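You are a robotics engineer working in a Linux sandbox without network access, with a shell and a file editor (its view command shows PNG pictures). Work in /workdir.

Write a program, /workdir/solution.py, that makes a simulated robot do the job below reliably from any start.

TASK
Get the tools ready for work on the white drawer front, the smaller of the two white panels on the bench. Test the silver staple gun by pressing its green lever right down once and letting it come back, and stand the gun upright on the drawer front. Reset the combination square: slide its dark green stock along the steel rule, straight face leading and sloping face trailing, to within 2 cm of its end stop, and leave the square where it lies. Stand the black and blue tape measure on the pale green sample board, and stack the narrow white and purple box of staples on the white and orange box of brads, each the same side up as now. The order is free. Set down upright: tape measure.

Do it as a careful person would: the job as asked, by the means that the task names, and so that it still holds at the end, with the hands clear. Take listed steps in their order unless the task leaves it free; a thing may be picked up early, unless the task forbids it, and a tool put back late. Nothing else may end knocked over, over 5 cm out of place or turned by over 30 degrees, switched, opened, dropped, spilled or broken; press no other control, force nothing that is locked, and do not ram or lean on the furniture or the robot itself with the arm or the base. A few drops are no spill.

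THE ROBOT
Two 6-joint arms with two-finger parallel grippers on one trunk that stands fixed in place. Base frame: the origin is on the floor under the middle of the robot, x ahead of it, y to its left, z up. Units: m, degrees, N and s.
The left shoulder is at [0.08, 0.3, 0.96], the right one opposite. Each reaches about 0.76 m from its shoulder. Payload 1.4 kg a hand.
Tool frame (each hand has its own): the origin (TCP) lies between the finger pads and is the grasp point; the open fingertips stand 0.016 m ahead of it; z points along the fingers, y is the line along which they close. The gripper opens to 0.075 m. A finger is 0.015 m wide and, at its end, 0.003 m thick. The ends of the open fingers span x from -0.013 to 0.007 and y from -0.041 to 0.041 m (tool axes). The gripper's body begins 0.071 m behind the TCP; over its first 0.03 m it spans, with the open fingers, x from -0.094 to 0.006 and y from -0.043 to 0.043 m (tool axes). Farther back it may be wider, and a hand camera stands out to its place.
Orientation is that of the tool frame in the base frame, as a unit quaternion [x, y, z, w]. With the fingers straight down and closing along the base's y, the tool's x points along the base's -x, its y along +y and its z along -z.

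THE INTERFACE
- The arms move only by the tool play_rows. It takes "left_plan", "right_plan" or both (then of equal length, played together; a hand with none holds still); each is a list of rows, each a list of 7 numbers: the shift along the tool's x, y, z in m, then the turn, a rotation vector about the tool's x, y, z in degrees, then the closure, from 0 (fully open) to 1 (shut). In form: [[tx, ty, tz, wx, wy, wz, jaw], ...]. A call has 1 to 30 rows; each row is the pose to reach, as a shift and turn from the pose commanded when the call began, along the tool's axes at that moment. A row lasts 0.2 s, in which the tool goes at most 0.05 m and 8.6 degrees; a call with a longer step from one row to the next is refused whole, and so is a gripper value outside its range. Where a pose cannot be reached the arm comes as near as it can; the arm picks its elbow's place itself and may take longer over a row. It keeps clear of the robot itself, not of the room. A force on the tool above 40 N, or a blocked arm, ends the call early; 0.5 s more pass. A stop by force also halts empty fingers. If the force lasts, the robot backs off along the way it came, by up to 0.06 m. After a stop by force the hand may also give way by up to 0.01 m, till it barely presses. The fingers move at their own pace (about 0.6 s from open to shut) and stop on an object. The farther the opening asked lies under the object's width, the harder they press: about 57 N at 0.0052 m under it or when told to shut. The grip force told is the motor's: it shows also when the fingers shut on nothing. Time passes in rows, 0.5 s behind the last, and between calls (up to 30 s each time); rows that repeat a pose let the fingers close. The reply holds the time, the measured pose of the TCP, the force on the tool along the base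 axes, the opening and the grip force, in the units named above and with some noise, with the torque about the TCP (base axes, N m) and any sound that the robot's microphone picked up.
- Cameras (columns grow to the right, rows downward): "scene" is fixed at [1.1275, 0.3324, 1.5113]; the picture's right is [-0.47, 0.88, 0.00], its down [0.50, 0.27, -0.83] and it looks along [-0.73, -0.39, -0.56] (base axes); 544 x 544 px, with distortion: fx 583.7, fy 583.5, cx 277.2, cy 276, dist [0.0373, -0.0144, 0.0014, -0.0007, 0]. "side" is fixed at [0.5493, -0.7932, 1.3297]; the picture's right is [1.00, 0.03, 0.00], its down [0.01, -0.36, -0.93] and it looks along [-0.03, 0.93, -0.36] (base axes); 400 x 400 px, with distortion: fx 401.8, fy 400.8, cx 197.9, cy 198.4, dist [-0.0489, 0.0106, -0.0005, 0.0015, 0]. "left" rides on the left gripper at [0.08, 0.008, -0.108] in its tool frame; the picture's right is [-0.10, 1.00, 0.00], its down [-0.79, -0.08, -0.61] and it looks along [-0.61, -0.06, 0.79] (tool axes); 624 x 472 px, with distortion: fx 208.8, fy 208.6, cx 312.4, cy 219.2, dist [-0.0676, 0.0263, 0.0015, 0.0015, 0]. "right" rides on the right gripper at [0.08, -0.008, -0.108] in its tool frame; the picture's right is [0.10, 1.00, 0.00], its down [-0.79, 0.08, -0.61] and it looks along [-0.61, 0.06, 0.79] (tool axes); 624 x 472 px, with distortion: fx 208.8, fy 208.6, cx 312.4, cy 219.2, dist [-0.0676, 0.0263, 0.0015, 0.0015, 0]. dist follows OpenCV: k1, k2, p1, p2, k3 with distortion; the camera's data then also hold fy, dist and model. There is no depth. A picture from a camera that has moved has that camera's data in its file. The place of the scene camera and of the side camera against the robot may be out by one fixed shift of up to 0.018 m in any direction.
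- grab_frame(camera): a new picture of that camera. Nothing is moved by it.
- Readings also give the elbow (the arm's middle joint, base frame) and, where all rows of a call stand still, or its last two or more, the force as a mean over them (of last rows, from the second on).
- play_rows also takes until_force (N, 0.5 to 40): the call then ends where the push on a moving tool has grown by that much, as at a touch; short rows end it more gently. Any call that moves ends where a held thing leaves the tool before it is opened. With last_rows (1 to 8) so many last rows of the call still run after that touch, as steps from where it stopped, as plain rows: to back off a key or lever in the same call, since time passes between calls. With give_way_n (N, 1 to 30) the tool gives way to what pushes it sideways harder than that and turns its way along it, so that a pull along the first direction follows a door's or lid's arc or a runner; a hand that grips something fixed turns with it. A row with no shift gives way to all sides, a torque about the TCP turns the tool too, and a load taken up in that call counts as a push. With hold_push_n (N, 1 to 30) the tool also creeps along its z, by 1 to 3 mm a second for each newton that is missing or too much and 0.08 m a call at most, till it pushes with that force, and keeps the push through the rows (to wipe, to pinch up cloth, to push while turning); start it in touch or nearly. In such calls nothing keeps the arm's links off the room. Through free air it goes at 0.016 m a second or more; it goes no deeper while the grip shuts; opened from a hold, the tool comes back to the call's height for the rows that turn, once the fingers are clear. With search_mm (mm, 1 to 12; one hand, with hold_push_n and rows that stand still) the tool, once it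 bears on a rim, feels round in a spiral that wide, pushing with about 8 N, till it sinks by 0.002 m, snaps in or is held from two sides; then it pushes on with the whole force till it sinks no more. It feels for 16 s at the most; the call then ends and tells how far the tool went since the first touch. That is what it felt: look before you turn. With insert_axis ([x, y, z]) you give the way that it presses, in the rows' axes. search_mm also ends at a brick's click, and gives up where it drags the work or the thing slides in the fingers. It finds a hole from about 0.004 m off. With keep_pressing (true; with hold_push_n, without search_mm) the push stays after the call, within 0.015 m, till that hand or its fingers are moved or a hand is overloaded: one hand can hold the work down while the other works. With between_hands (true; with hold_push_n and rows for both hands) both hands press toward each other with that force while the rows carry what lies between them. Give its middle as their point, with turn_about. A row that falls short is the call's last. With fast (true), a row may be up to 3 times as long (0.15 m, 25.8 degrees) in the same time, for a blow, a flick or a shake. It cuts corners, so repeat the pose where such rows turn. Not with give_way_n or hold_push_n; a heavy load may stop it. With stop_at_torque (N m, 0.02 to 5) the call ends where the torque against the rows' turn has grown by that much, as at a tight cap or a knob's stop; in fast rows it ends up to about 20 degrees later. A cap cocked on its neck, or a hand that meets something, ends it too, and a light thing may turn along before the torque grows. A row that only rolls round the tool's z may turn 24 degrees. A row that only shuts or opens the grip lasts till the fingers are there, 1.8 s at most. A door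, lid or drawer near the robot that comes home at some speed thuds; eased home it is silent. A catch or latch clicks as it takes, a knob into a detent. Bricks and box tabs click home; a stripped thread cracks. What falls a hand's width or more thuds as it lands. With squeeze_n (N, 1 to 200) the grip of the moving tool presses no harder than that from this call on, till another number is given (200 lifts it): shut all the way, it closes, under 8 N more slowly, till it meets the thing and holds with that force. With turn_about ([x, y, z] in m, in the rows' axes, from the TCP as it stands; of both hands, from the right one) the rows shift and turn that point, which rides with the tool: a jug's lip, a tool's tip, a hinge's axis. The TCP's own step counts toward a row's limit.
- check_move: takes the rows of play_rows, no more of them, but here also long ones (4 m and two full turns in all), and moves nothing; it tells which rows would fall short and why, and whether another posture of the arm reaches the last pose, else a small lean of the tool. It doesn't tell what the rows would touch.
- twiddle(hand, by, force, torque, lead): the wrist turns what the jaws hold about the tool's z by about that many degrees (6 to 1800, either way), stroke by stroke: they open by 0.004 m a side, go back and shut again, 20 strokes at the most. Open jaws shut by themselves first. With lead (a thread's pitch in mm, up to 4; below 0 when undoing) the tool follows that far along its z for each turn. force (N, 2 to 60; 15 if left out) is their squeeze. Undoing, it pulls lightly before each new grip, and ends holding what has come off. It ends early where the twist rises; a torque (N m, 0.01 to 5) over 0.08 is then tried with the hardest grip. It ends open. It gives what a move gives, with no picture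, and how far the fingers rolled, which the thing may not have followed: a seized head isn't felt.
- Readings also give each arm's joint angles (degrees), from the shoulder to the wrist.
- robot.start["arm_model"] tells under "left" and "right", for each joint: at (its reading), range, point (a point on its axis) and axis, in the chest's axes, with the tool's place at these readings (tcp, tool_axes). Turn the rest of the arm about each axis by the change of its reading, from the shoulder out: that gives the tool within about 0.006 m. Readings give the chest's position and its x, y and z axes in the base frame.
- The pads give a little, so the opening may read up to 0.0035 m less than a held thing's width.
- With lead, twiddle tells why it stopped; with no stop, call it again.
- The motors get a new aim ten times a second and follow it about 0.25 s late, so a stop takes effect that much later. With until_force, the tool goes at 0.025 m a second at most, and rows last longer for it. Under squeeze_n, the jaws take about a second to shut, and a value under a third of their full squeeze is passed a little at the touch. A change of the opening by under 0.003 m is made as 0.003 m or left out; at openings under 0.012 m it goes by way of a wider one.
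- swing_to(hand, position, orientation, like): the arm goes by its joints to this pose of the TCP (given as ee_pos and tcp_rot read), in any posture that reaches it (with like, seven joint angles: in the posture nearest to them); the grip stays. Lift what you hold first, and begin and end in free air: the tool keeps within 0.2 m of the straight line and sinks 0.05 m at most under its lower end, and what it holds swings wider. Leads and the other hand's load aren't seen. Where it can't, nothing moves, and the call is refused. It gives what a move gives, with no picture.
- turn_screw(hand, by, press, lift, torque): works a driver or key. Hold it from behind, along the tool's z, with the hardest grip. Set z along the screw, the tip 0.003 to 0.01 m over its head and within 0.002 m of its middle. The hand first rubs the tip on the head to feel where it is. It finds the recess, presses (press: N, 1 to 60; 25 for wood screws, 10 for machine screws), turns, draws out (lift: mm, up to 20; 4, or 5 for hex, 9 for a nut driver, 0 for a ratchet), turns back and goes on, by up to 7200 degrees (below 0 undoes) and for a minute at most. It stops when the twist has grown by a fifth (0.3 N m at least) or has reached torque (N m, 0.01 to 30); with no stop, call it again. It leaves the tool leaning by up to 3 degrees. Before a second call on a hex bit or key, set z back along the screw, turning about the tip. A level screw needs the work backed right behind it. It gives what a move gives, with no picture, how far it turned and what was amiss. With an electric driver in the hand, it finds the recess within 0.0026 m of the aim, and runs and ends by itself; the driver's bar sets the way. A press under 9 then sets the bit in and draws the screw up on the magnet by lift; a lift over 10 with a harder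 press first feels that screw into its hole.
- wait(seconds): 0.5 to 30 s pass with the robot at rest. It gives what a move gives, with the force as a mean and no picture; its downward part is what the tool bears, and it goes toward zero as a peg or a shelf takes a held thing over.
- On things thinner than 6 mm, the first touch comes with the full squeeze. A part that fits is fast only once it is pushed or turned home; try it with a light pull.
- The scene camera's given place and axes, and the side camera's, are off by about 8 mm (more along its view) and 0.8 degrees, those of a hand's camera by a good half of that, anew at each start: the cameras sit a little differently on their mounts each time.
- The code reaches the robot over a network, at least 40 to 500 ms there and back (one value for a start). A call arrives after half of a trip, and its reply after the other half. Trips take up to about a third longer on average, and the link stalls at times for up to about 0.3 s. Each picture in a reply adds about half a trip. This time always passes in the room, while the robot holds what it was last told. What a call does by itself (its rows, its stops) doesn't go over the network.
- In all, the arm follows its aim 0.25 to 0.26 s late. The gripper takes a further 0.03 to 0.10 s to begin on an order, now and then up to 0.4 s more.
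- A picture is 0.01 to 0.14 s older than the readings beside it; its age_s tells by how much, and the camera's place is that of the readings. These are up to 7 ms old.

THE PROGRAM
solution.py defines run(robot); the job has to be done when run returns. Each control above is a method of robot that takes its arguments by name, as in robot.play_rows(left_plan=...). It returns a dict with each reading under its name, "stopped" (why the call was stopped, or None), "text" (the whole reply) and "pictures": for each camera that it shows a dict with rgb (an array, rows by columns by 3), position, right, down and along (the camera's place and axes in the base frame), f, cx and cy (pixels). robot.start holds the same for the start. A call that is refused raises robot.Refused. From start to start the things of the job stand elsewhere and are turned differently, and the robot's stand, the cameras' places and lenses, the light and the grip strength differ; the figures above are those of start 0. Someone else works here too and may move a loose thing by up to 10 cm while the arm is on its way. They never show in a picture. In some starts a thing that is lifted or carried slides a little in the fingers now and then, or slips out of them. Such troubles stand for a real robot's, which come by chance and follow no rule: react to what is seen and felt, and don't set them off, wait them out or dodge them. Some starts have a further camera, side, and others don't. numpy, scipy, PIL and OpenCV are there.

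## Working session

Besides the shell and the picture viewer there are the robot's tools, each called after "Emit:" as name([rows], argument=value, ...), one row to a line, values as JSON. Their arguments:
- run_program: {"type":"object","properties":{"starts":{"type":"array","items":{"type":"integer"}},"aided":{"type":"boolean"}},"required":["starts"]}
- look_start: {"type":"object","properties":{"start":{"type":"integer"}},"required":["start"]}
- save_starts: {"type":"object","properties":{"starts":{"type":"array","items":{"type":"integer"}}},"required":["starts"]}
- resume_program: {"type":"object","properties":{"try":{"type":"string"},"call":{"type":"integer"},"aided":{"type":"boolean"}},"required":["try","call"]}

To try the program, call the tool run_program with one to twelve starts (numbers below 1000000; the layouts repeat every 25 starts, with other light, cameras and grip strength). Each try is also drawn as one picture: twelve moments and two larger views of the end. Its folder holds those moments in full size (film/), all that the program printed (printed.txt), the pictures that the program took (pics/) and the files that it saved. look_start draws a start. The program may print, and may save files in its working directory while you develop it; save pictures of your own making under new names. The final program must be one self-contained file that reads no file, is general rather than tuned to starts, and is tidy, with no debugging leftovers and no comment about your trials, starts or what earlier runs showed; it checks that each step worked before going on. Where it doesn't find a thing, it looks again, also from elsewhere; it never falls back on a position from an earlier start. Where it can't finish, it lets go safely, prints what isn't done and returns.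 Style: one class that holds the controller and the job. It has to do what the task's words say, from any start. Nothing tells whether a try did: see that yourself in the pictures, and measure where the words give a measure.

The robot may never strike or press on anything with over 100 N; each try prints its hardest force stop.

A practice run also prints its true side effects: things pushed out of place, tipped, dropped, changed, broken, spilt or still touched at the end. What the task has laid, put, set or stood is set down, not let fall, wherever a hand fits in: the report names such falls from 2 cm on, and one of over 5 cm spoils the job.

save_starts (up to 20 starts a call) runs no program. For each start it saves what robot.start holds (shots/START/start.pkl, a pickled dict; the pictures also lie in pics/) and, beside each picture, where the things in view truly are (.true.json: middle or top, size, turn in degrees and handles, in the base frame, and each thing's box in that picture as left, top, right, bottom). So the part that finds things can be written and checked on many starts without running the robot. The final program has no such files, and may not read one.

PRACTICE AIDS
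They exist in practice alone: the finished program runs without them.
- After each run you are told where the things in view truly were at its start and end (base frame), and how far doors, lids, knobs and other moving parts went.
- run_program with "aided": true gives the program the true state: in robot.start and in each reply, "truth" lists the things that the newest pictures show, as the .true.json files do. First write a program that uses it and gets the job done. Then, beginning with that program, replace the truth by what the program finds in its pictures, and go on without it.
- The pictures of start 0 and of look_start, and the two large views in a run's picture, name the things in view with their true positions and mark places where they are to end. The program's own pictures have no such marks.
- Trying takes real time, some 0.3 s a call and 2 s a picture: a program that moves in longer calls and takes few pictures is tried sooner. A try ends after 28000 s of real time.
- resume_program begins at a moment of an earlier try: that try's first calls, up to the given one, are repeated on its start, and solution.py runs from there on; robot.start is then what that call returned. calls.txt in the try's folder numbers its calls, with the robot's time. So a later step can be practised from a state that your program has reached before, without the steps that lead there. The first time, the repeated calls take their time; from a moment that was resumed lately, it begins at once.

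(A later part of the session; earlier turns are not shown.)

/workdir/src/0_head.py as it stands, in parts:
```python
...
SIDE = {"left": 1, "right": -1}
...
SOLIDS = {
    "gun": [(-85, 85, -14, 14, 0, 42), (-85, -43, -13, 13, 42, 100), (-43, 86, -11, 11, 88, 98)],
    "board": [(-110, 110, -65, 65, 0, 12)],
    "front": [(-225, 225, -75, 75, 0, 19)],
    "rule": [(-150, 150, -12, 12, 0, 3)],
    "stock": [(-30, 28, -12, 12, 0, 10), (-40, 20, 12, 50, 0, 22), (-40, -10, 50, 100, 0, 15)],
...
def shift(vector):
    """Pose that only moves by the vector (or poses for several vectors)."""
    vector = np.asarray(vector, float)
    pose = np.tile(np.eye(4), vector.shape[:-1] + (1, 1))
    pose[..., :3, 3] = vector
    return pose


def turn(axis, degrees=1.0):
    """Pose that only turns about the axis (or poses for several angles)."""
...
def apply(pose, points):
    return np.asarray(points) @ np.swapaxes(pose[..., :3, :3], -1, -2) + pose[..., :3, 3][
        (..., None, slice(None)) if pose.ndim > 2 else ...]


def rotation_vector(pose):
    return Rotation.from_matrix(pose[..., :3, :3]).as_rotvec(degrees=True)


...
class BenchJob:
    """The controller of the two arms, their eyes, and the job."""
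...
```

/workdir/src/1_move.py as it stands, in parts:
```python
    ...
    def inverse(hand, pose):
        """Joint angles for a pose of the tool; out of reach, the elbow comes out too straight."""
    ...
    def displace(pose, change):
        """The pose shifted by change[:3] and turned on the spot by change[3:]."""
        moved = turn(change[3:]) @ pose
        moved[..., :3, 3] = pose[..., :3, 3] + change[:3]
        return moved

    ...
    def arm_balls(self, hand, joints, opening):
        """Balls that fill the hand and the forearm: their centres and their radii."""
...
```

View /workdir/runs/016_start4/film.png

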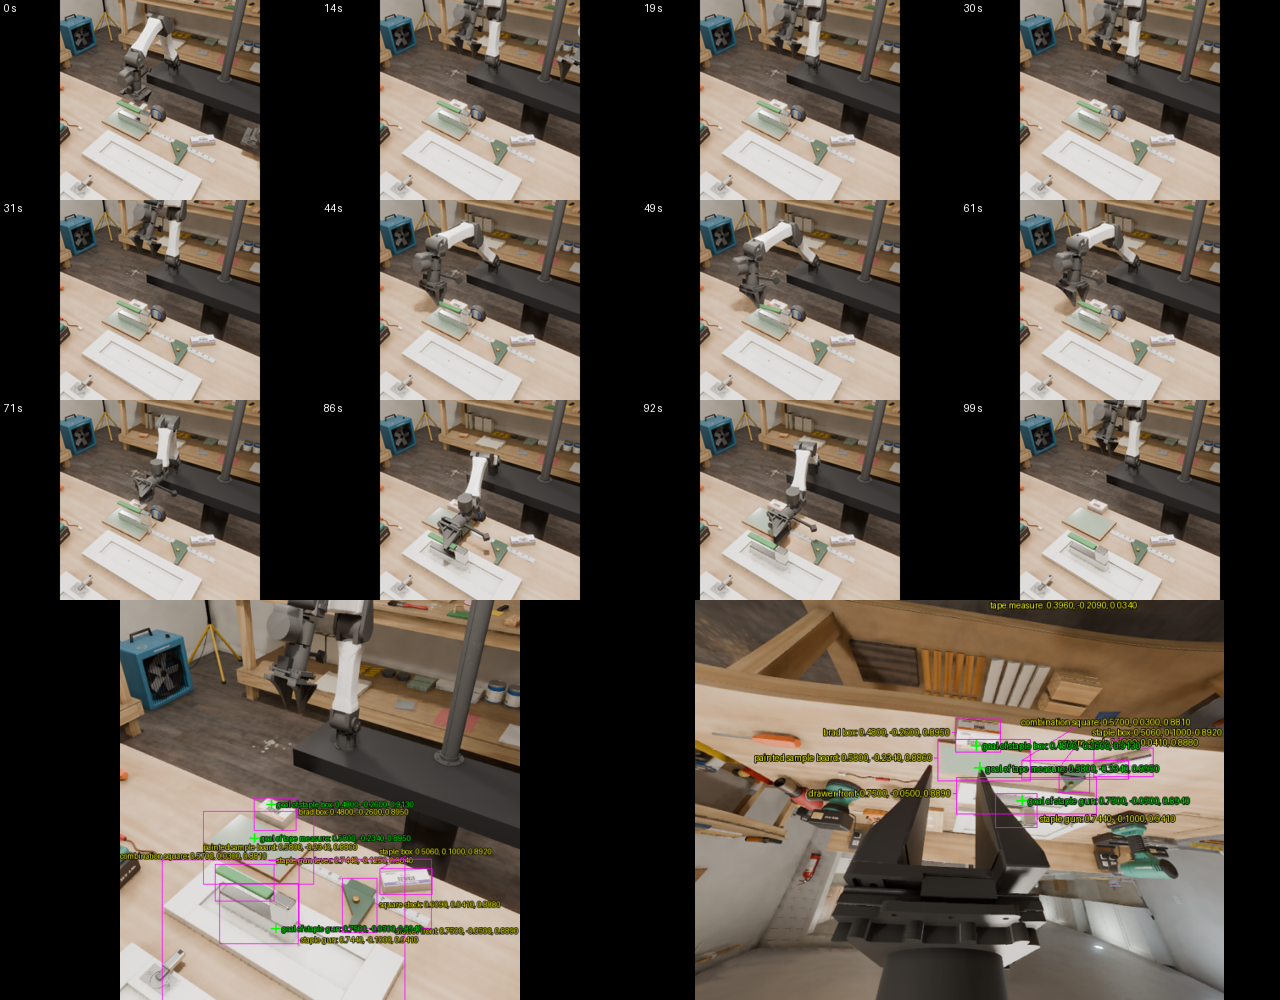

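```bash
cd /workdir; cat dev/cam.py; cat dev/geo2.py | head -120; cat dev/mont.py
```

```text
import numpy as np, cv2, pickle
def proj(p,X,R=None,c=None):
    if R is None: R=np.array([p['right'],p['down'],p['along']]);c=np.array(p['position'])
    v=(np.asarray(X,float)-c)@R.T;x=v[...,0]/v[...,2];y=v[...,1]/v[...,2];k1,k2,p1,p2,k3=p['dist'];r=x*x+y*y;s=1+k1*r+k2*r*r
    return np.stack([p['f']*(x*s+2*p1*x*y+p2*(r+2*x*x))+p['cx'],p['fy']*(y*s+p1*(r+2*y*y)+2*p2*x*y)+p['cy']],-1)
def crop(p,box,sc,gamma=1):
    x0,y0,x1,y1=box;im=cv2.resize(p['rgb'][y0:y1,x0:x1,::-1],None,fx=sc,fy=sc,interpolation=cv2.INTER_CUBIC)
    im=(255*(im/255.)**gamma).astype(np.uint8)
    return im,lambda uv:np.round((np.asarray(uv)-[x0,y0]+0.5)*sc-0.5).astype(np.int32)
from geo import *
def edgefit(p,R,c,segs,K=(10,6,4,3,3)):
    img=np.log(cv2.GaussianBlur(p['rgb'].astype(np.float32),(0,0),0.8)+10)
    X=[];T=[];I=[];W=[]
    for a,b,inn,w in segs:
        n=max(3,int(np.linalg.norm(b-a)/0.006))
        for t in (np.arange(n)+.5)/n: X.append(a+(b-a)*t);T.append(b-a);I.append(inn);W.append(w)
    X,T,I,W=map(np.array,(X,T,I,W))
    for k in K:
        u=proj(p,X,R,c);t=proj(p,X+T*1e-3,R,c)-u;n=np.stack([t[:,1],-t[:,0]],1);n/=np.linalg.norm(n,axis=1)[:,None]
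        n*=np.sign(((proj(p,X+(I-X)*1e-3,R,c)-u)*n).sum(1))[:,None]
        s=np.arange(-k-1,k+1.01,0.25);g=(u[:,None]+n[:,None]*s[None,:,None]).astype(np.float32)
        v=(cv2.remap(img,g[...,0],g[...,1],cv2.INTER_CUBIC,borderMode=cv2.BORDER_REPLICATE)*W[:,None]).sum(-1)
        d=v[:,8:]-v[:,:-8];j=d.argmax(1);ok=d.max(1)>0.06;off=s[4:-4][j];tg=u+n*off[:,None]
        cam=lambda x:(R@Ro.from_rotvec(x[3:]).as_matrix().T,c+x[:3])
        o=least_squares(lambda x:np.r_[((proj(p,X,*cam(x))-tg)*n).sum(1)[ok],x[:3]/0.05,x[3:]/0.1],np.zeros(6),loss='cauchy',f_scale=k/5)
        R,c=cam(o.x)
    return R,c,np.median(abs(o.fun))
def prismsegs(t,c,w,top_only=False):
    lo,hi=rect(t,t['foot_top_z'][0]),rect(t,t['foot_top_z'][1]);m=np.array(t['centre']);S=[]
    for i in range(4):
        a,b=hi[i],hi[(i+1)%4];nr=(a+b)/2-m;nr[2]=0
        if (c-a)@nr>0:
            if not top_only:S.append((lo[i],lo[(i+1)%4],m,w))
        else:S.append((a,b,m,w))
    return S
def cams(s,cam):
    d=pickle.load(open(f'/workdir/shots/{s}/start.pkl','rb'));p=d['pictures'][cam];T=truth(s)
    R0=np.array([p['right'],p['down'],p['along']]);c0=p['position']
    wh=np.array([-1,0,1.])
    segs=prismsegs(T['drawer front'],c0,wh)+prismsegs(T['combination square'],c0,wh)
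    for nm,w in (('staple box',np.array([0,0,.6])),('brad box',np.array([0,0,.6]))): segs+=prismsegs(T[nm],c0,w,True)
    b=rect(T['painted sample board'],0.892,0.010)
    segs+=[(b[i],b[(i+1)%4],b.mean(0),np.array([-1,1.,0])) for i in range(4)]
    bx={t['name']:t['box'] for t in json.load(open(f'/workdir/shots/{s}/pics/000_{cam}.true.json'))['things'] if 'box' in t}
    du=[]
    for nm in ('painted sample board','combination square','staple box','brad box'):
        if nm in bx:
            u=proj(p,corners(T[nm]));du.append((np.array(bx[nm]).reshape(2,2)-[u.min(0),u.max(0)]).mean(0))
    du=np.median(du,0)/p['f'];R0=Ro.from_rotvec([-du[1],du[0],0]).as_matrix()@R0
    return p,T,*edgefit(p,R0,c0,segs)
def rectify(p,R,c,o,a,b,na,nb,res=0.00025):
    i,j=np.meshgrid(np.arange(na),np.arange(nb));X=o+i[...,None]*res*np.array(a)+j[...,None]*res*np.array(b)
    u=proj(p,X,R,c).astype(np.float32);return cv2.remap(p['rgb'],u[...,0],u[...,1],cv2.INTER_CUBIC)
if __name__=='__main__':
    out={}
    for s in range(40):
        p,T,R,c,r=cams(s,'scene');out[s]=(R,c,r);R0=np.array([p['right'],p['down'],p['along']])
        print(s,np.round((c-p['position'])*1000,1),np.round(Ro.from_matrix(R.T@R0).as_rotvec(degrees=True),2),round(r,2))
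    pickle.dump(out,open('scenecams.pkl','wb'))
import sys,cv2,numpy as np
out=sys.argv[1];cols=int(sys.argv[2]);sc=float(sys.argv[3]);ims=[]
for f in sys.argv[4:]:
    im=cv2.imread(f);im=cv2.resize(im,None,fx=sc,fy=sc,interpolation=cv2.INTER_CUBIC if sc>1 else cv2.INTER_AREA);cv2.putText(im,'/'.join(f.split('/')[-3::2]),(3,14),0,0.45,(0,255,255),1);ims.append(im)
H=max(i.shape[0] for i in ims);W=max(i.shape[1] for i in ims)
ims=[cv2.copyMakeBorder(i,0,H-i.shape[0],0,W-i.shape[1],0) for i in ims]
while len(ims)%cols: ims.append(ims[0]*0)
cv2.imwrite(out,np.vstack([np.hstack(ims[i:i+cols]) for i in range(0,len(ims),cols)]))
```

```bash
cd /workdir; cat > dev/logs.py <<'E'
import pickle,cv2,numpy as np,glob
def load(run):
    L=pickle.load(open(glob.glob(f'/workdir/runs/{run}/log.pkl')[0],'rb'))
    for l in L: l['pic']['rgb']=cv2.imdecode(l['pic']['rgb'],cv2.IMREAD_COLOR)
    return L
def sheet(ims,cols,scale,out):
    ims=[cv2.resize(i,None,fx=scale,fy=scale,interpolation=cv2.INTER_AREA if scale<1 else cv2.INTER_CUBIC) for i in ims]
    h=max(i.shape[0] for i in ims);w=max(i.shape[1] for i in ims)
    rows=(len(ims)+cols-1)//cols;S=np.zeros((rows*h,cols*w,3),np.uint8)
    for k,i in enumerate(ims): S[k//cols*h:k//cols*h+i.shape[0],k%cols*w:k%cols*w+i.shape[1]]=i
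    cv2.imwrite(out,S[...,::-1])
E
python - <<'E'
import sys; sys.path.insert(0,'dev')
from logs import *
L=load('016_start8')
print([(i,l['tag']) for i,l in enumerate(L)][:16])
sheet([L[i]['pic']['rgb'] for i in (0,1,2,3,4,5,7,9,11)],3,0.8,'view/a.png')
E
```

```text
[(0, 'survey0'), (1, 'survey1'), (2, 'survey2'), (3, 'survey0'), (4, 'survey1'), (5, 'survey2'), (6, 'scene'), (7, 'test_gun:gun'), (8, 'test_gun:gun'), (9, 'test_gun:gun'), (10, 'test_gun:gun'), (11, 'stand_gun:gun'), (12, 'stand_gun:gun'), (13, 'failed'), (14, 'failed'), (15, 'failed')]
```

View /workdir/view/a.png

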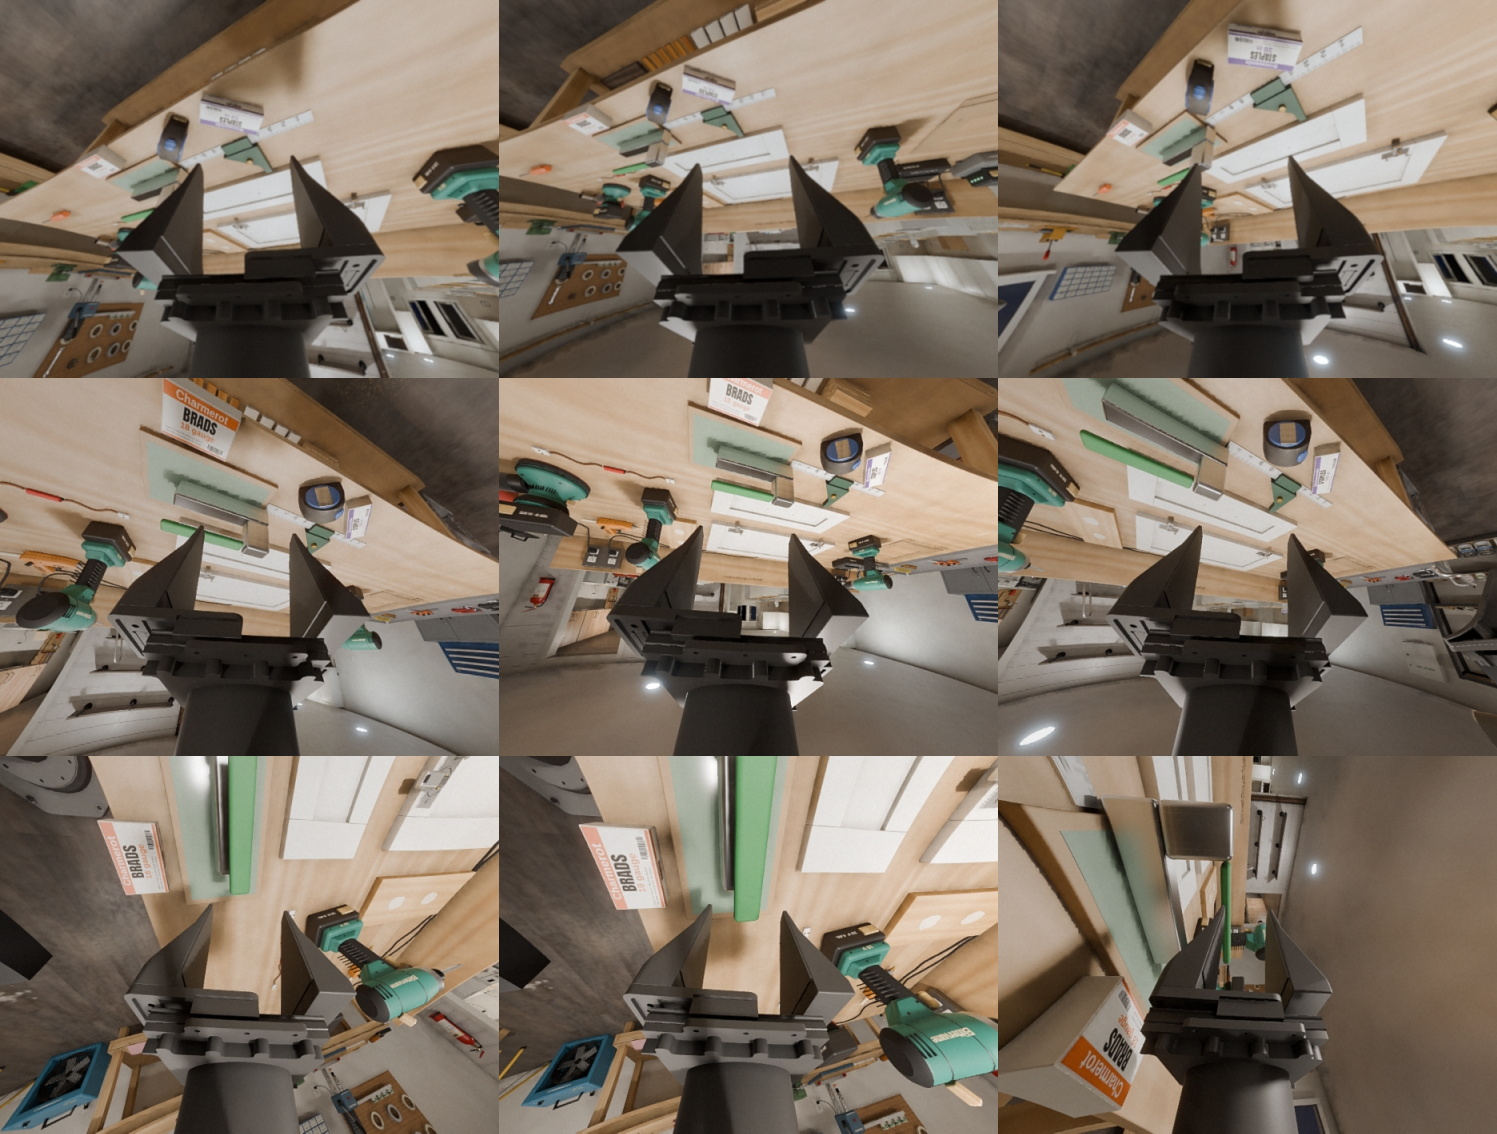

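```bash
cd /workdir; cat > dev/ef.py <<'E'
"""prototype: edge model + camera fit against true things"""
import sys,importlib.util,numpy as np,cv2,pickle
sys.path.insert(0,'/workdir/dev')
from logs import *
from scipy.spatial import ConvexHull
from itertools import product
ns={};exec(open('/workdir/src/0_head.py').read()+open('/workdir/src/1_move.py').read(),ns)
globals().update({k:v for k,v in ns.items() if not k.startswith('__')})
B=BenchJob.__new__(BenchJob);B.misplaced={h:np.zeros(6) for h in SIDE}
np.set_printoptions(precision=2,suppress=True,linewidth=200)
def box(x0,x1,y0,y1,z0,z1): return list(product((x0,x1),(y0,y1),(z0,z1)))
def flat(x0,x1,y0,y1,z): return box(x0,x1,y0,y1,z-.1,z)
def arc(r,a0,a1,n,ys,cx=0,cz=33): return [(cx+r*np.cos(a),y,cz+r*np.sin(a)) for a in np.radians(np.linspace(a0,a1,n)) for y in ys]
TONES=dict(white=(-.7,0,1),bright=(0,0,.7),mint=(-1,1,0),green=(-.6,1,-.4),dark=(-.25,-.15,0),purple=(0,-1,1),orange=(1,-.5,-.5),blue=(-.6,0,.6))
PATCH={'gun':[('green',box(-40,86,-11,11,88,98))],
 'board':[('mint',flat(-100,100,-55,55,12))],
 'front':[('white',box(-225,225,-75,75,0,19))],
 'rule':[('white',box(-150,150,-12,12,0,3))],
 'stock':[('dark',[(x,y,z) for x,y in((-40,12),(38,12),(-22,68),(-40,68)) for z in (0,15)]),('dark',[(x,y,z) for x,y in((-40,68),(-22,68),(-26,100),(-40,100)) for z in (0,15)]),('dark',box(-30,28,-12,12,3,10))],
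 'tape':[('dark',arc(33,0,180,13,(-16,16))+box(-35,33,-16,16,0,20))],
 'staples':[('bright',flat(-50,50,-17,10.5,25)),('purple',flat(-50,50,10.5,20,25))],
 'brads':[('bright',flat(-42.5,42.5,-25,15,30)),('orange',flat(-42.5,42.5,15,27.5,30))]}
def outline(name,step=3.):
    rows=[]
    for k,(tone,pts) in enumerate(PATCH[name]):
        pts=np.array(pts,float);h=ConvexHull(pts);mid=pts[h.vertices].mean(0)
        for i,near in enumerate(h.neighbors):
            for j in near:
                if j>i and h.equations[i,:3]@h.equations[j,:3]<.999:
                    a,b=pts[np.intersect1d(h.simplices[i],h.simplices[j])];L=np.linalg.norm(b-a);n=int(round(L/step))
                    for t in (np.arange(n)+.5)/max(n,1): rows.append([(a+t*(b-a))/1000,(b-a)/n/1000,mid/1000,h.equations[i,:3],h.equations[j,:3],TONES[tone],(k,i*100+j,t)])
    return np.array(rows)
EDGES={n:outline(n) for n in PATCH}
NAMES={"staple gun":"gun","painted sample board":"board","drawer front":"front","combination square":"rule","tape measure":"tape","staple box":"staples","brad box":"brads"}
def things_of(T,held=()):
    th={}
    for k,n in NAMES.items():
        if k in T and n not in held and T[k]['tilt']<3:
            t=T[k];th[n]=shift([*t['centre'][:2],t['foot_top_z'][0]])@turn(Z,t['yaw'])
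    if 'rule' in th and 'square stock' in T: th['stock']=th['rule']@shift((T['square stock']['now']-.08)*X)
    return th
def given(p):
    c=shift(p['position']);c[:3,:3]=np.array([p['right'],p['down'],p['along']]).T
    u,s,vt=np.linalg.svd(c[:3,:3]);c[:3,:3]=u@vt;return c
def project(p,cam,P):
    v=(P-cam[:3,3])@cam[:3,:3];z=np.maximum(v[...,2],1e-3);x=v[...,0]/z;y=v[...,1]/z;k1,k2,p1,p2,k3=p['dist'];r=x*x+y*y;s=1+k1*r+k2*r*r
    return np.stack([p['f']*(x*s+2*p1*x*y+p2*(r+2*x*x))+p['cx'],p['fy']*(y*s+p1*(r+2*y*y)+2*p2*x*y)+p['cy']],-1)
def readpose(r,h):
    P=shift(r[h+'_ee_pos']);P[:3,:3]=Rotation.from_quat(r[h+'_tcp_rot']).as_matrix();return P
def hidden(c,P,things,balls):
    hid=np.zeros(len(P),bool)
    for n,pose in things.items():
        o=(c-pose[:3,3])@pose[:3,:3];d=(P-c)@pose[:3,:3]+1e-12
        for s in np.array(SOLIDS[n])/1000:
            a,b=(s[::2]+.0012-o)/d,(s[1::2]-.0012-o)/d;t0=np.minimum(a,b).max(1);t1=np.maximum(a,b).min(1)
            hid|=(t0<t1)&(t0>0)&(t0<1)
    C,R=balls;C=C-c;keep=np.linalg.norm(C,axis=1)>R+.03;C,R=C[keep],R[keep]
    L=np.linalg.norm(P-c,axis=1);t=(P-c)/L[:,None]@C.T
    return hid|((t>0)&(t<L[:,None])&((C**2).sum(1)-t**2<(R+.004)**2)).any(1)
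def balls_of(l,cam=None):
    out=[]
    for h in SIDE:
        C,R=B.arm_balls(h,B.inverse(h,readpose(l['read'],h)),l['read'][h+'_width'])
        if cam is not None and h==l['cam']:
            C=apply(cam@np.linalg.inv(given(l['pic'])),C);k=np.ones(len(C),bool);k[-11:-6]=False;C,R=C[k],R[k]
        out.append((C,R))
    return np.vstack([o[0] for o in out]),np.concatenate([o[1] for o in out])
def samples(l,cam,things):
    p=l['pic'];rows=[];own=[]
    for n,pose in things.items():
        E=EDGES[n].copy();E[:,:5]=E[:,:5]@pose[:3,:3].T;E[:,[0,2]]+=pose[:3,3];v=cam[:3,3]-E[:,0]
        k=((v*E[:,3]).sum(1)*(v*E[:,4]).sum(1)<0)&(-v@cam[:3,2]>.03);rows.append(E[k]);own+=[n]*k.sum()
    E=np.vstack(rows);own=np.array(own);u=project(p,cam,E[:,0]);H,W=p['rgb'].shape[:2]
    k=(u>4).all(1)&(u<[W-5,H-5]).all(1);E,own,u=E[k],own[k],u[k]
    k=~hidden(cam[:3,3],E[:,0],things,balls_of(l,cam));E,own,u=E[k],own[k],u[k]
    t=project(p,cam,E[:,0]+E[:,1])-u;L=np.linalg.norm(t,axis=1);n=t[:,::-1]*[1,-1]/L[:,None]
    n*=np.sign(((project(p,cam,E[:,0]+.01*(E[:,2]-E[:,0]))-u)*n).sum(1))[:,None]
    return E,own,u,n,np.minimum(L/6,1)
def logimg(p,s=.7): return np.log(cv2.GaussianBlur(p['rgb'].astype(np.float32),(0,0),s)+12)
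def measure(img,E,u,n,k):
    s=np.arange(-k-1.5,k+1.51,.5);g=(u[:,None]+n[:,None]*s[:,None]).astype(np.float32)
    v=(cv2.remap(img,g[...,0],g[...,1],cv2.INTER_CUBIC,borderMode=cv2.BORDER_REPLICATE)*E[:,5][:,None]).sum(-1)
    d=v[:,4:]-v[:,:-4];s=s[2:-2];j=(d*(1-.4*(s/k)**2))[:,1:-1].argmax(1)+1;i=np.arange(len(j));a,b,c=d[i,j-1],d[i,j],d[i,j+1]
    off=s[j]+.25*np.clip((c-a)/np.maximum(2*b-a-c,1e-6),-1,1)
    return off,b*((b>=a)&(b>=c))
def align(l,cam,things,R=8):
    p=l['pic'];E,own,u,n,w=samples(l,cam,things);img=logimg(p,1.5);E,n,w,own=E[::3],n[::3],w[::3],own[::3]
    for o in set(own): w[own==o]/=np.sqrt(w[own==o].sum())
    best=[]
    for roll in (-4,0,4):
      g=np.array([(a,b,roll) for a in np.arange(-R,R+.1,.8) for b in np.arange(-R,R+.1,.8)])
      Rm=Rotation.from_rotvec(g,degrees=True).as_matrix();v=(E[:,0]-cam[:3,3])@cam[:3,:3]
      uu=project(p,np.eye(4),np.einsum('nj,gjk->gnk',v,Rm))
      f=lambda q:(cv2.remap(img,q[...,0].astype(np.float32),q[...,1].astype(np.float32),cv2.INTER_LINEAR,borderMode=cv2.BORDER_REPLICATE)*E[:,5]).sum(-1)
      sc=np.clip(f(uu+3*n)-f(uu-3*n),-.05,.2)@w;best.append((sc.max(),tuple(g[sc.argmax()])))
    return cam@turn(np.array(max(best)[1]))
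def fit(l,cam,things,ks=(10,7,5,3,3,2),prior=(.02,5)):
    p=l['pic'];img=logimg(p);names=list(things);x=np.zeros(6+3*len(names));cam0=cam;th0=things
    sig=np.r_[[prior[0]]*3,[np.radians(prior[1])]*3,[.0005,.0005,np.radians(.35)]*len(names)]
    for k in ks:
        E,own,u,n,w=samples(l,cam,things);off,st=measure(img,E,u,n,k);P=E[:,0]
        g=np.stack([((project(p,cam,P+1e-5*e)-u)*n).sum(1)/1e-5 for e in np.eye(3)],1)
        J=np.zeros((len(P),len(x)));J[:,:3]=-g;J[:,3:6]=-np.cross(P-cam[:3,3],g)
        for i,nm in enumerate(names):
            m=own==nm;J[m,6+3*i:9+3*i]=np.c_[g[m,:2],np.cross(P[m]-things[nm][:3,3],g[m])[:,2]]
        d=np.zeros_like(x)
        for it in range(5):
            W=w*np.clip(st/.05-1,0,1)/(1+((off-J@d)/max(k/4,.6))**2);H=J.T*W@J+np.diag(sig**-2.)
            d=np.linalg.solve(H,J.T*W@off-x/sig**2)
        x+=d;cam=B.displace(cam0,np.r_[x[:3],np.degrees(x[3:6])])
        things={nm:B.displace(th0[nm],np.r_[x[6+3*i:8+3*i],0,0,0,np.degrees(x[8+3*i])]) for i,nm in enumerate(names)}
    res=off-J@d;ok=(st>.06)&(abs(res)<1)
    return dict(cam=cam,things=things,ok=(ok@w)/w.sum(),n=w.sum(),cov=np.linalg.inv(H)[:6,:6],E=E,own=own,u=u,nrm=n,res=res,st=st,w=w)
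def draw(l,f,sc=2,box=None):
    im=cv2.resize(l['pic']['rgb'],None,fx=sc,fy=sc,interpolation=cv2.INTER_CUBIC)
    for u,r,s in zip(f['u'],f['res'],f['st']):
        q=np.round((u+.5)*sc-.5).astype(int);cv2.circle(im,tuple(q),1,(0,0,255) if s>.06 and abs(r)<1 else (255,0,0),-1)
    return im if box is None else im[box[1]*sc:box[3]*sc,box[0]*sc:box[2]*sc]
def truthfit(l):
    th=things_of(l['truth'],[h[0] for h in l['held'].values() if h]);c=given(l['pic'])
    fs=[fit(l,c0,th) for c0 in (c,align(l,c,th))]
    return max(fs,key=lambda f:f['ok'])
if __name__=='__main__':
    L=load(sys.argv[1]);ims=[]
    for i,l in enumerate(L):
        f=truthfit(l);c=given(l['pic'])
        print(i,l['tag'],l['cam'],'ok %.2f n %d'%(f['ok'],f['n']),(f['cam']-c)[:3,3]*1000,rotation_vector(f['cam']@np.linalg.inv(c)))
        if str(i) in sys.argv[2:]: ims.append(draw(l,f,2,(110,0,510,240)))
    sheet(ims,2,1,'/workdir/view/a.png')
E
time python dev/ef.py 016_start8 1 4 5 9 11 12 | head -30
```

```text
0 survey0 left ok 0.42 n 273 [ 3.53  7.52 -3.72] [-1.07  2.72  0.81]
1 survey1 left ok 0.46 n 267 [ 1.8   5.51 -2.4 ] [-1.35  2.63  0.11]
2 survey2 left ok 0.48 n 352 [ 4.17  6.57 -4.24] [-0.42  2.88  0.38]
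3 survey0 right ok 0.50 n 325 [-7.28  6.5  -5.72] [ 2.52 -4.   -1.83]
4 survey1 right ok 0.56 n 286 [-6.74  9.47 -0.73] [ 2.4  -4.13 -1.5 ]
5 survey2 right ok 0.56 n 324 [-11.53  12.39  -2.62] [ 2.74 -3.55 -2.  ]
6 scene scene ok 0.65 n 413 [2.5  7.01 2.62] [0.42 1.27 0.07]
7 test_gun:gun right ok 0.58 n 272 [-1.94 -6.6   7.98] [ 0.62 -3.78 -2.44]
8 test_gun:gun right ok 0.57 n 288 [-1.38 -6.46  7.33] [ 0.57 -3.78 -2.51]
9 test_gun:gun right ok 0.58 n 303 [-3.35 -5.3   5.36] [ 0.29 -4.07 -2.27]
10 test_gun:gun right ok 0.61 n 278 [-2.4  -4.89  7.06] [ 0.49 -3.75 -2.22]
11 stand_gun:gun right ok 0.30 n 176 [-4.18 -4.81  1.51] [ 0.34 -8.4  -2.62]
12 stand_gun:gun right ok 0.39 n 162 [ -8.94  -8.79 -11.73] [ 2.33 -8.06 -0.14]
13 failed left ok 0.43 n 221 [-1.27  5.59  0.7 ] [-2.02  2.12  0.76]
14 failed right ok 0.44 n 78 [ 4.34 -6.59 -6.91] [ 0.11  0.94 -1.13]
15 failed scene ok 0.69 n 370 [2.13 8.63 3.22] [0.32 1.23 0.12]
16 failed scene ok 0.67 n 370 [1.92 8.51 3.31] [0.33 1.21 0.11]
17 failed scene ok 0.67 n 401 [2.26 7.18 2.83] [0.42 1.25 0.1 ]
18 stand_tape:tape left ok 0.42 n 411 [ 5.4   6.42 -5.  ] [0.56 3.15 0.28]
19 stand_tape:tape left ok 0.39 n 400 [ 6.01  8.15 -5.8 ] [ 0.36  3.1  -0.02]
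20 stand_tape:tape left ok 0.44 n 330 [ 5.49  7.04 -6.05] [0.47 3.14 0.08]
21 stand_tape:tape left ok 0.24 n 294 [ 3.06  0.06 -0.07] [ 1.16  7.66 -1.52]
22 stand_tape:tape left ok 0.38 n 175 [ 1.4   0.83 -9.26] [0.91 3.1  0.58]
23 failed left ok 0.43 n 249 [ 0.26  5.81 -0.94] [-2.08  2.08  0.44]
24 failed right ok 0.49 n 260 [-4.28  6.19 -0.4 ] [ 1.   -4.53 -2.01]
25 failed scene ok 0.64 n 393 [3.15 7.14 1.99] [0.42 1.33 0.1 ]
26 failed scene ok 0.64 n 393 [3.01 7.05 2.01] [0.43 1.32 0.1 ]
27 failed scene ok 0.64 n 393 [2.94 7.6  2.24] [0.4  1.31 0.11]
28 stack_boxes:staples left ok 0.54 n 360 [  1.88   4.75 -12.28] [-0.24  2.51  1.36]
29 stack_boxes:staples left ok 0.61 n 338 [  2.62   5.31 -12.46] [-0.22  2.89  1.41]
real	0m11.427s
user	0m19.396s
sys	0m0.616s
```

View /workdir/view/a.png

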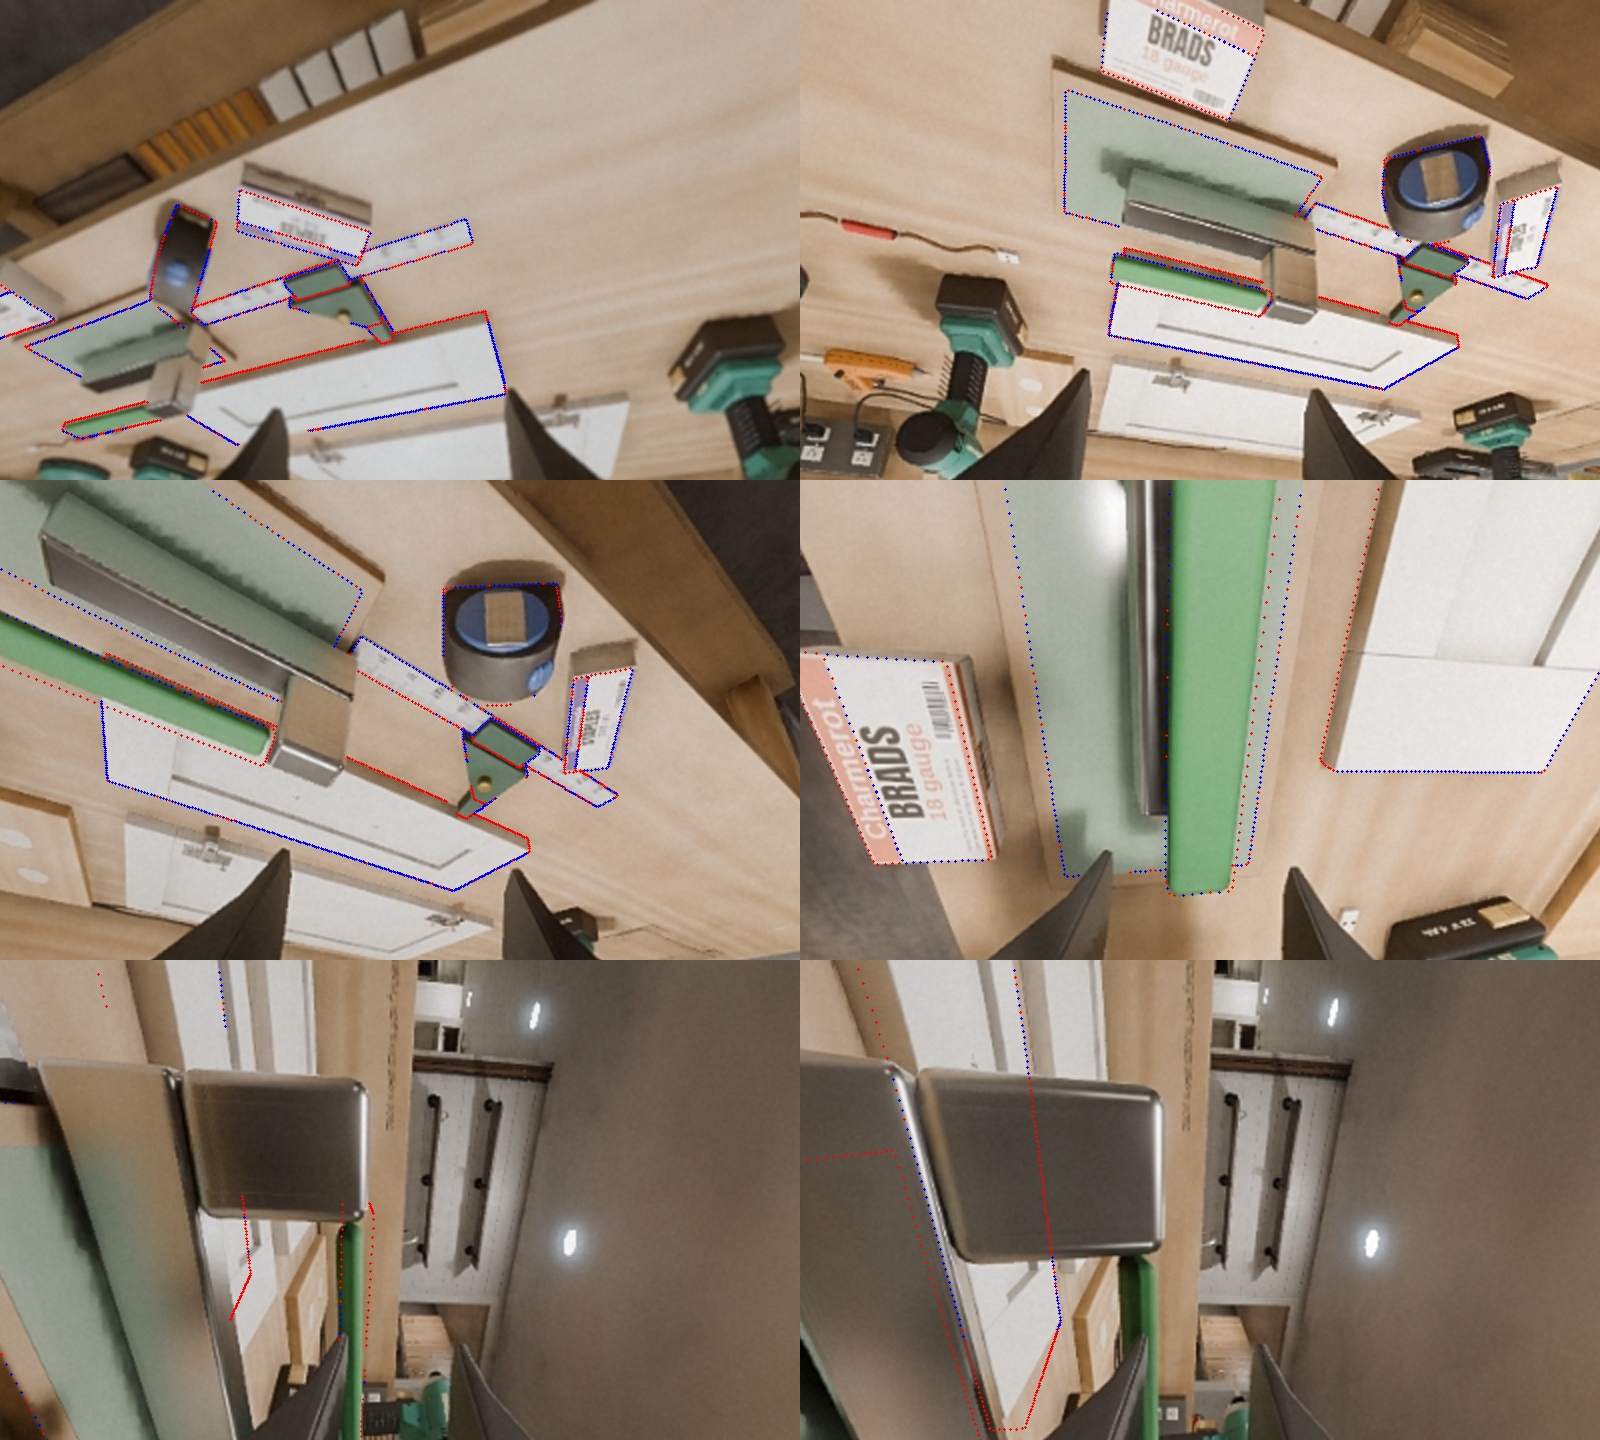

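```bash
cd /workdir; python - <<'E'
p='dev/ef.py'; s=open(p).read()
s=s.replace("[('green',box(-40,86,-11,11,88,98))]","[('green',box(-39,85,-11,11,90.5,95.5)+box(-39,85,-8.5,8.5,88,98))]")
s=s.replace("[('white',box(-225,225,-75,75,0,19))]","[('white',flat(-225,225,-75,75,19))]")
s=s.replace("[('white',box(-150,150,-12,12,0,3))]","[('white',flat(-150,150,-12,12,3))]")
s=s.replace("white=(-.7,0,1)","white=(-.5,0,1)")
s=s.replace("    return np.array(rows)\n","""    rows=np.array(rows)
    if name=='stock':
        for k,(tone,pts) in enumerate(PATCH[name]):
            eq=ConvexHull(np.array(pts)).equations;rows=rows[(rows[:,6,0]==k)|((rows[:,0]*1000@eq[:,:3].T+eq[:,3]).max(1)>.5)]
    return rows
""")
open(p,'w').write(s)
E
cat > dev/fitall.py <<'E'
import os;os.environ['OMP_NUM_THREADS']='1';os.environ['OPENBLAS_NUM_THREADS']='1'
from ef import *
cv2.setNumThreads(1)
def one(run):
    out=[]
    for i,l in enumerate(load(run)):
        try: f=truthfit(l)
        except Exception as e: continue
        f.update(i=i,run=run,tag=l['tag'],name=l['cam'],given=given(l['pic']),read=l['read'],held=l['held']);out.append(f)
    return out
if __name__=='__main__':
    from multiprocessing import Pool
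    runs=sorted(r.split('/')[-2] for r in glob.glob('/workdir/runs/01[56]*/log.pkl'))
    pickle.dump(dict(zip(runs,Pool(2).map(one,runs))),open('/workdir/dev/fits.pkl','wb'))
E
cd dev; time python fitall.py
cat > edgestat.py <<'E'
from ef import *
F=pickle.load(open('fits.pkl','rb'));from collections import defaultdict
S=defaultdict(list)
for run,fs in F.items():
    for f in fs:
        if f['ok']<.5 or f['name']=='scene': continue
        dist=np.linalg.norm(f['E'][:,0]-f['cam'][:3,3],axis=1)
        for o,e,r,s,d in zip(f['own'],f['E'],f['res'],f['st'],dist): S[o,int(e[6,0]),int(e[6,1])].append((r,s,r*d/.209))
for (o,k,e),v in sorted(S.items()):
    v=np.array(v);E=EDGES[o];E=E[(E[:,6,0]==k)&(E[:,6,1]==e)]
    if len(v)>400 and (o not in('tape','gun') or len(v)>900):
        g=v[:,1]>.06
        print(o,k,(E[0,0]*1000).round(),(E[-1,0]*1000).round(),len(v),'st',np.percentile(v[:,1],[25,50]),'ok %.2f res %.2f px %.2f mm sd %.2f'%((g&(abs(v[:,0])<1)).mean(),np.median(v[g,0]),np.median(v[g,2]),np.median(abs(v[g,0]-np.median(v[g,0])))*1.5))
E
python edgestat.py
```

```text
board 0 [-100.  -54.   12.] [-100.   54.   12.] 3398 st [0.03 0.08] ok 0.69 res 0.02 px 0.02 mm sd 0.23
board 0 [-99. -55.  12.] [ 99. -55.  12.] 9414 st [0.07 0.09] ok 0.77 res 0.01 px 0.01 mm sd 0.18
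board 0 [100. -54.  12.] [100.  54.  12.] 631 st [0.07 0.08] ok 0.81 res 0.01 px 0.01 mm sd 0.19
board 0 [-99. -55.  12.] [ 99. -55.  12.] 3276 st [0.07 0.09] ok 0.79 res 0.03 px 0.03 mm sd 0.18
board 0 [100. -54.  12.] [100.  54.  12.] 3864 st [0.06 0.08] ok 0.73 res -0.05 px -0.08 mm sd 0.20
board 0 [-100.  -54.   12.] [-100.   54.   12.] 3030 st [0.01 0.08] ok 0.68 res -0.05 px -0.05 mm sd 0.21
board 0 [-99.  55.  12.] [99. 55. 12.] 9261 st [0.   0.07] ok 0.63 res -0.12 px -0.15 mm sd 0.22
brads 0 [-42. -23.  30.] [-42.  13.  30.] 1520 st [0.16 0.22] ok 0.79 res -0.07 px -0.08 mm sd 0.23
brads 0 [-41.  15.  30.] [41. 15. 30.] 1931 st [0.08 0.15] ok 0.73 res -0.05 px -0.06 mm sd 0.24
brads 0 [-41. -25.  30.] [ 41. -25.  30.] 1930 st [0. 0.] ok 0.04 res -1.28 px -2.98 mm sd 0.67
brads 0 [-41. -25.  30.] [ 41. -25.  30.] 2531 st [0. 0.] ok 0.20 res -0.28 px -0.28 mm sd 1.00
brads 0 [ 42. -23.  30.] [42. 13. 30.] 1474 st [0.11 0.15] ok 0.83 res 0.02 px 0.03 mm sd 0.22
brads 0 [-42. -23.  30.] [-42.  13.  30.] 839 st [0.08 0.15] ok 0.75 res 0.01 px 0.01 mm sd 0.22
brads 0 [-41.  15.  30.] [41. 15. 30.] 2788 st [0.   0.08] ok 0.55 res 0.02 px 0.03 mm sd 0.25
brads 1 [-42.  17.  30.] [-42.  26.  30.] 513 st [0. 0.] ok 0.10 res 0.67 px 1.62 mm sd 0.78
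brads 1 [-41.  28.  30.] [41. 28. 30.] 1868 st [0. 0.] ok 0.14 res 1.24 px 1.33 mm sd 0.29
brads 1 [-41.  15.  30.] [41. 15. 30.] 2788 st [0.01 0.08] ok 0.62 res -0.06 px -0.08 mm sd 0.27
brads 1 [-41.  15.  30.] [41. 15. 30.] 1930 st [0.05 0.15] ok 0.72 res -0.01 px -0.01 mm sd 0.23
brads 1 [42. 17. 30.] [42. 26. 30.] 499 st [0. 0.] ok 0.13 res 0.07 px 0.09 mm sd 1.10
brads 1 [-41.  28.  30.] [41. 28. 30.] 3137 st [0. 0.] ok 0.17 res 0.13 px 0.12 mm sd 0.88
front 0 [-225.  -74.   19.] [-225.   74.   19.] 575 st [0.12 0.2 ] ok 0.77 res -0.31 px -0.77 mm sd 0.20
front 0 [-224.   75.   19.] [224.  75.  19.] 10720 st [0.06 0.2 ] ok 0.72 res -0.29 px -0.43 mm sd 0.36
front 0 [-224.  -75.   19.] [224. -75.  19.] 17323 st [0.   0.27] ok 0.69 res -0.38 px -0.58 mm sd 0.33
front 0 [225. -74.  19.] [225.  74.  19.] 1212 st [0.17 0.2 ] ok 0.84 res -0.17 px -0.33 mm sd 0.23
front 0 [-224.  -75.   19.] [224. -75.  19.] 8791 st [0.09 0.13] ok 0.78 res -0.10 px -0.22 mm sd 0.18
front 0 [225. -74.  19.] [225.  74.  19.] 7648 st [0.11 0.15] ok 0.78 res -0.03 px -0.07 mm sd 0.20
front 0 [-225.  -74.   19.] [-225.   74.   19.] 9066 st [0.08 0.14] ok 0.72 res -0.07 px -0.16 mm sd 0.23
front 0 [-224.   75.   19.] [224.  75.  19.] 13269 st [0.1  0.15] ok 0.74 res -0.12 px -0.28 mm sd 0.18
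gun 0 [-37.   8.  98.] [83.  8. 98.] 3603 st [0.   0.11] ok 0.59 res 0.33 px 0.54 mm sd 0.34
gun 0 [-37. -11.  90.] [ 83. -11.  90.] 1771 st [0.   0.27] ok 0.57 res 0.21 px 0.14 mm sd 0.53
gun 0 [-37.  -8.  88.] [83. -8. 88.] 3733 st [0.   0.22] ok 0.42 res 0.61 px 1.27 mm sd 0.38
gun 0 [-37.  11.  96.] [83. 11. 96.] 1872 st [0.11 0.14] ok 0.81 res 0.08 px 0.05 mm sd 0.16
rule 0 [-148.  -12.    3.] [148. -12.   3.] 21583 st [0.   0.18] ok 0.70 res 0.14 px 0.17 mm sd 0.27
rule 0 [150. -10.   3.] [150.  10.   3.] 588 st [0.22 0.38] ok 0.86 res -0.03 px -0.03 mm sd 0.26
rule 0 [150. -10.   3.] [150.  10.   3.] 944 st [0.   0.33] ok 0.57 res -0.23 px -0.26 mm sd 0.41
rule 0 [-150.  -10.    3.] [-150.   10.    3.] 1575 st [0.  0.1] ok 0.60 res -0.32 px -0.50 mm sd 0.34
rule 0 [-148.   12.    3.] [148.  12.   3.] 17618 st [0.   0.09] ok 0.65 res 0.20 px 0.30 mm sd 0.39
staples 0 [-50. -15.  25.] [-50.   9.  25.] 570 st [0.09 0.23] ok 0.79 res -0.08 px -0.08 mm sd 0.32
staples 0 [-48.  10.  25.] [48. 10. 25.] 2104 st [0.   0.09] ok 0.57 res -0.00 px -0.00 mm sd 0.20
staples 0 [-48. -17.  25.] [ 48. -17.  25.] 1821 st [0. 0.] ok 0.29 res -0.19 px -0.18 mm sd 0.29
staples 0 [ 50. -15.  25.] [50.  9. 25.] 649 st [0.09 0.21] ok 0.78 res -0.20 px -0.19 mm sd 0.34
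staples 0 [-48. -17.  25.] [ 48. -17.  25.] 3368 st [0.05 0.12] ok 0.69 res -0.32 px -0.34 mm sd 0.28
staples 0 [ 50. -15.  25.] [50.  9. 25.] 728 st [0.04 0.12] ok 0.70 res -0.01 px -0.01 mm sd 0.22
staples 0 [-50. -15.  25.] [-50.   9.  25.] 890 st [0.02 0.11] ok 0.68 res -0.03 px -0.04 mm sd 0.27
staples 0 [-48.  10.  25.] [48. 10. 25.] 3323 st [0.01 0.11] ok 0.67 res -0.11 px -0.10 mm sd 0.28
staples 1 [-48.  20.  25.] [48. 20. 25.] 1896 st [0.   0.14] ok 0.63 res -0.20 px -0.31 mm sd 0.43
staples 1 [-48.  10.  25.] [48. 10. 25.] 3323 st [0.   0.06] ok 0.46 res 0.24 px 0.21 mm sd 0.41
staples 1 [-48.  10.  25.] [48. 10. 25.] 2104 st [0.   0.06] ok 0.51 res 0.17 px 0.24 mm sd 0.38
staples 1 [-48.  20.  25.] [48. 20. 25.] 3529 st [0.   0.07] ok 0.46 res 0.19 px 0.27 mm sd 0.53
stock 0 [37. 13.  0.] [-21.  67.   0.] 779 st [0.  0.1] ok 0.48 res -0.16 px -0.25 mm sd 0.63
stock 0 [-38.  12.   0.] [36. 12.  0.] 564 st [0. 0.] ok 0.21 res 0.63 px 0.83 mm sd 1.00
stock 0 [-40.  13.   0.] [-40.  67.   0.] 1125 st [0.01 0.14] ok 0.67 res 0.31 px 0.50 mm sd 0.38
stock 0 [38. 12.  2.] [38. 12. 14.] 708 st [0.   0.22] ok 0.64 res 0.18 px 0.23 mm sd 0.39
stock 0 [-40.  12.   2.] [-40.  12.  14.] 726 st [0.   0.12] ok 0.44 res 0.61 px 0.97 mm sd 0.34
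stock 0 [-40.  13.  15.] [-40.  67.  15.] 820 st [0.07 0.12] ok 0.72 res 0.05 px 0.07 mm sd 0.32
stock 0 [37. 13. 15.] [-21.  67.  15.] 1958 st [0.   0.07] ok 0.43 res -0.46 px -0.73 mm sd 0.41
stock 1 [-40.  69.   0.] [-40.  99.   0.] 595 st [0.09 0.13] ok 0.85 res 0.16 px 0.31 mm sd 0.29
stock 1 [-22.  69.  15.] [-26.  99.  15.] 857 st [0.   0.01] ok 0.33 res -0.42 px -0.73 mm sd 0.37
stock 1 [-40.  69.  15.] [-40.  99.  15.] 1855 st [0.   0.03] ok 0.41 res 0.04 px 0.06 mm sd 0.28
stock 1 [-27. 100.  15.] [-39. 100.  15.] 1120 st [0. 0.] ok 0.07 res 0.22 px 0.30 mm sd 1.09
stock 2 [-30. -10.   3.] [-30.  10.   3.] 432 st [0.02 0.15] ok 0.70 res 0.22 px 0.32 mm sd 0.32
stock 2 [-28. -12.   3.] [ 26. -12.   3.] 3778 st [0.13 0.19] ok 0.73 res 0.36 px 0.40 mm sd 0.41
stock 2 [ 28. -10.   3.] [28. 10.  3.] 972 st [0.16 0.27] ok 0.74 res 0.06 px 0.09 mm sd 0.34
stock 2 [ 28. -10.  10.] [28. 10. 10.] 803 st [0. 0.] ok 0.16 res -0.72 px -1.21 mm sd 0.47
stock 2 [-30. -10.  10.] [-30.  10.  10.] 1337 st [0.   0.01] ok 0.44 res -0.30 px -0.41 mm sd 0.40
tape 0 [ 33. -15.   0.] [33. 15.  0.] 938 st [0. 0.] ok 0.30 res -0.39 px -0.48 mm sd 0.77
tape 0 [ 33. -16.  32.] [ 33. -16.   2.] 922 st [0.   0.22] ok 0.62 res 0.13 px 0.24 mm sd 0.41
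tape 0 [-34. -16.   0.] [ 32. -16.   0.] 1653 st [0.   0.04] ok 0.40 res 0.38 px 0.39 mm sd 0.47
tape 0 [-35. -15.   0.] [-35.  15.   0.] 1153 st [0. 0.] ok 0.25 res 0.41 px 0.47 mm sd 0.96
tape 0 [-34.  16.   0.] [32. 16.  0.] 1535 st [0.   0.14] ok 0.46 res 0.52 px 0.76 mm sd 0.54
real	0m38.585s
user	1m13.350s
sys	0m2.442s
```

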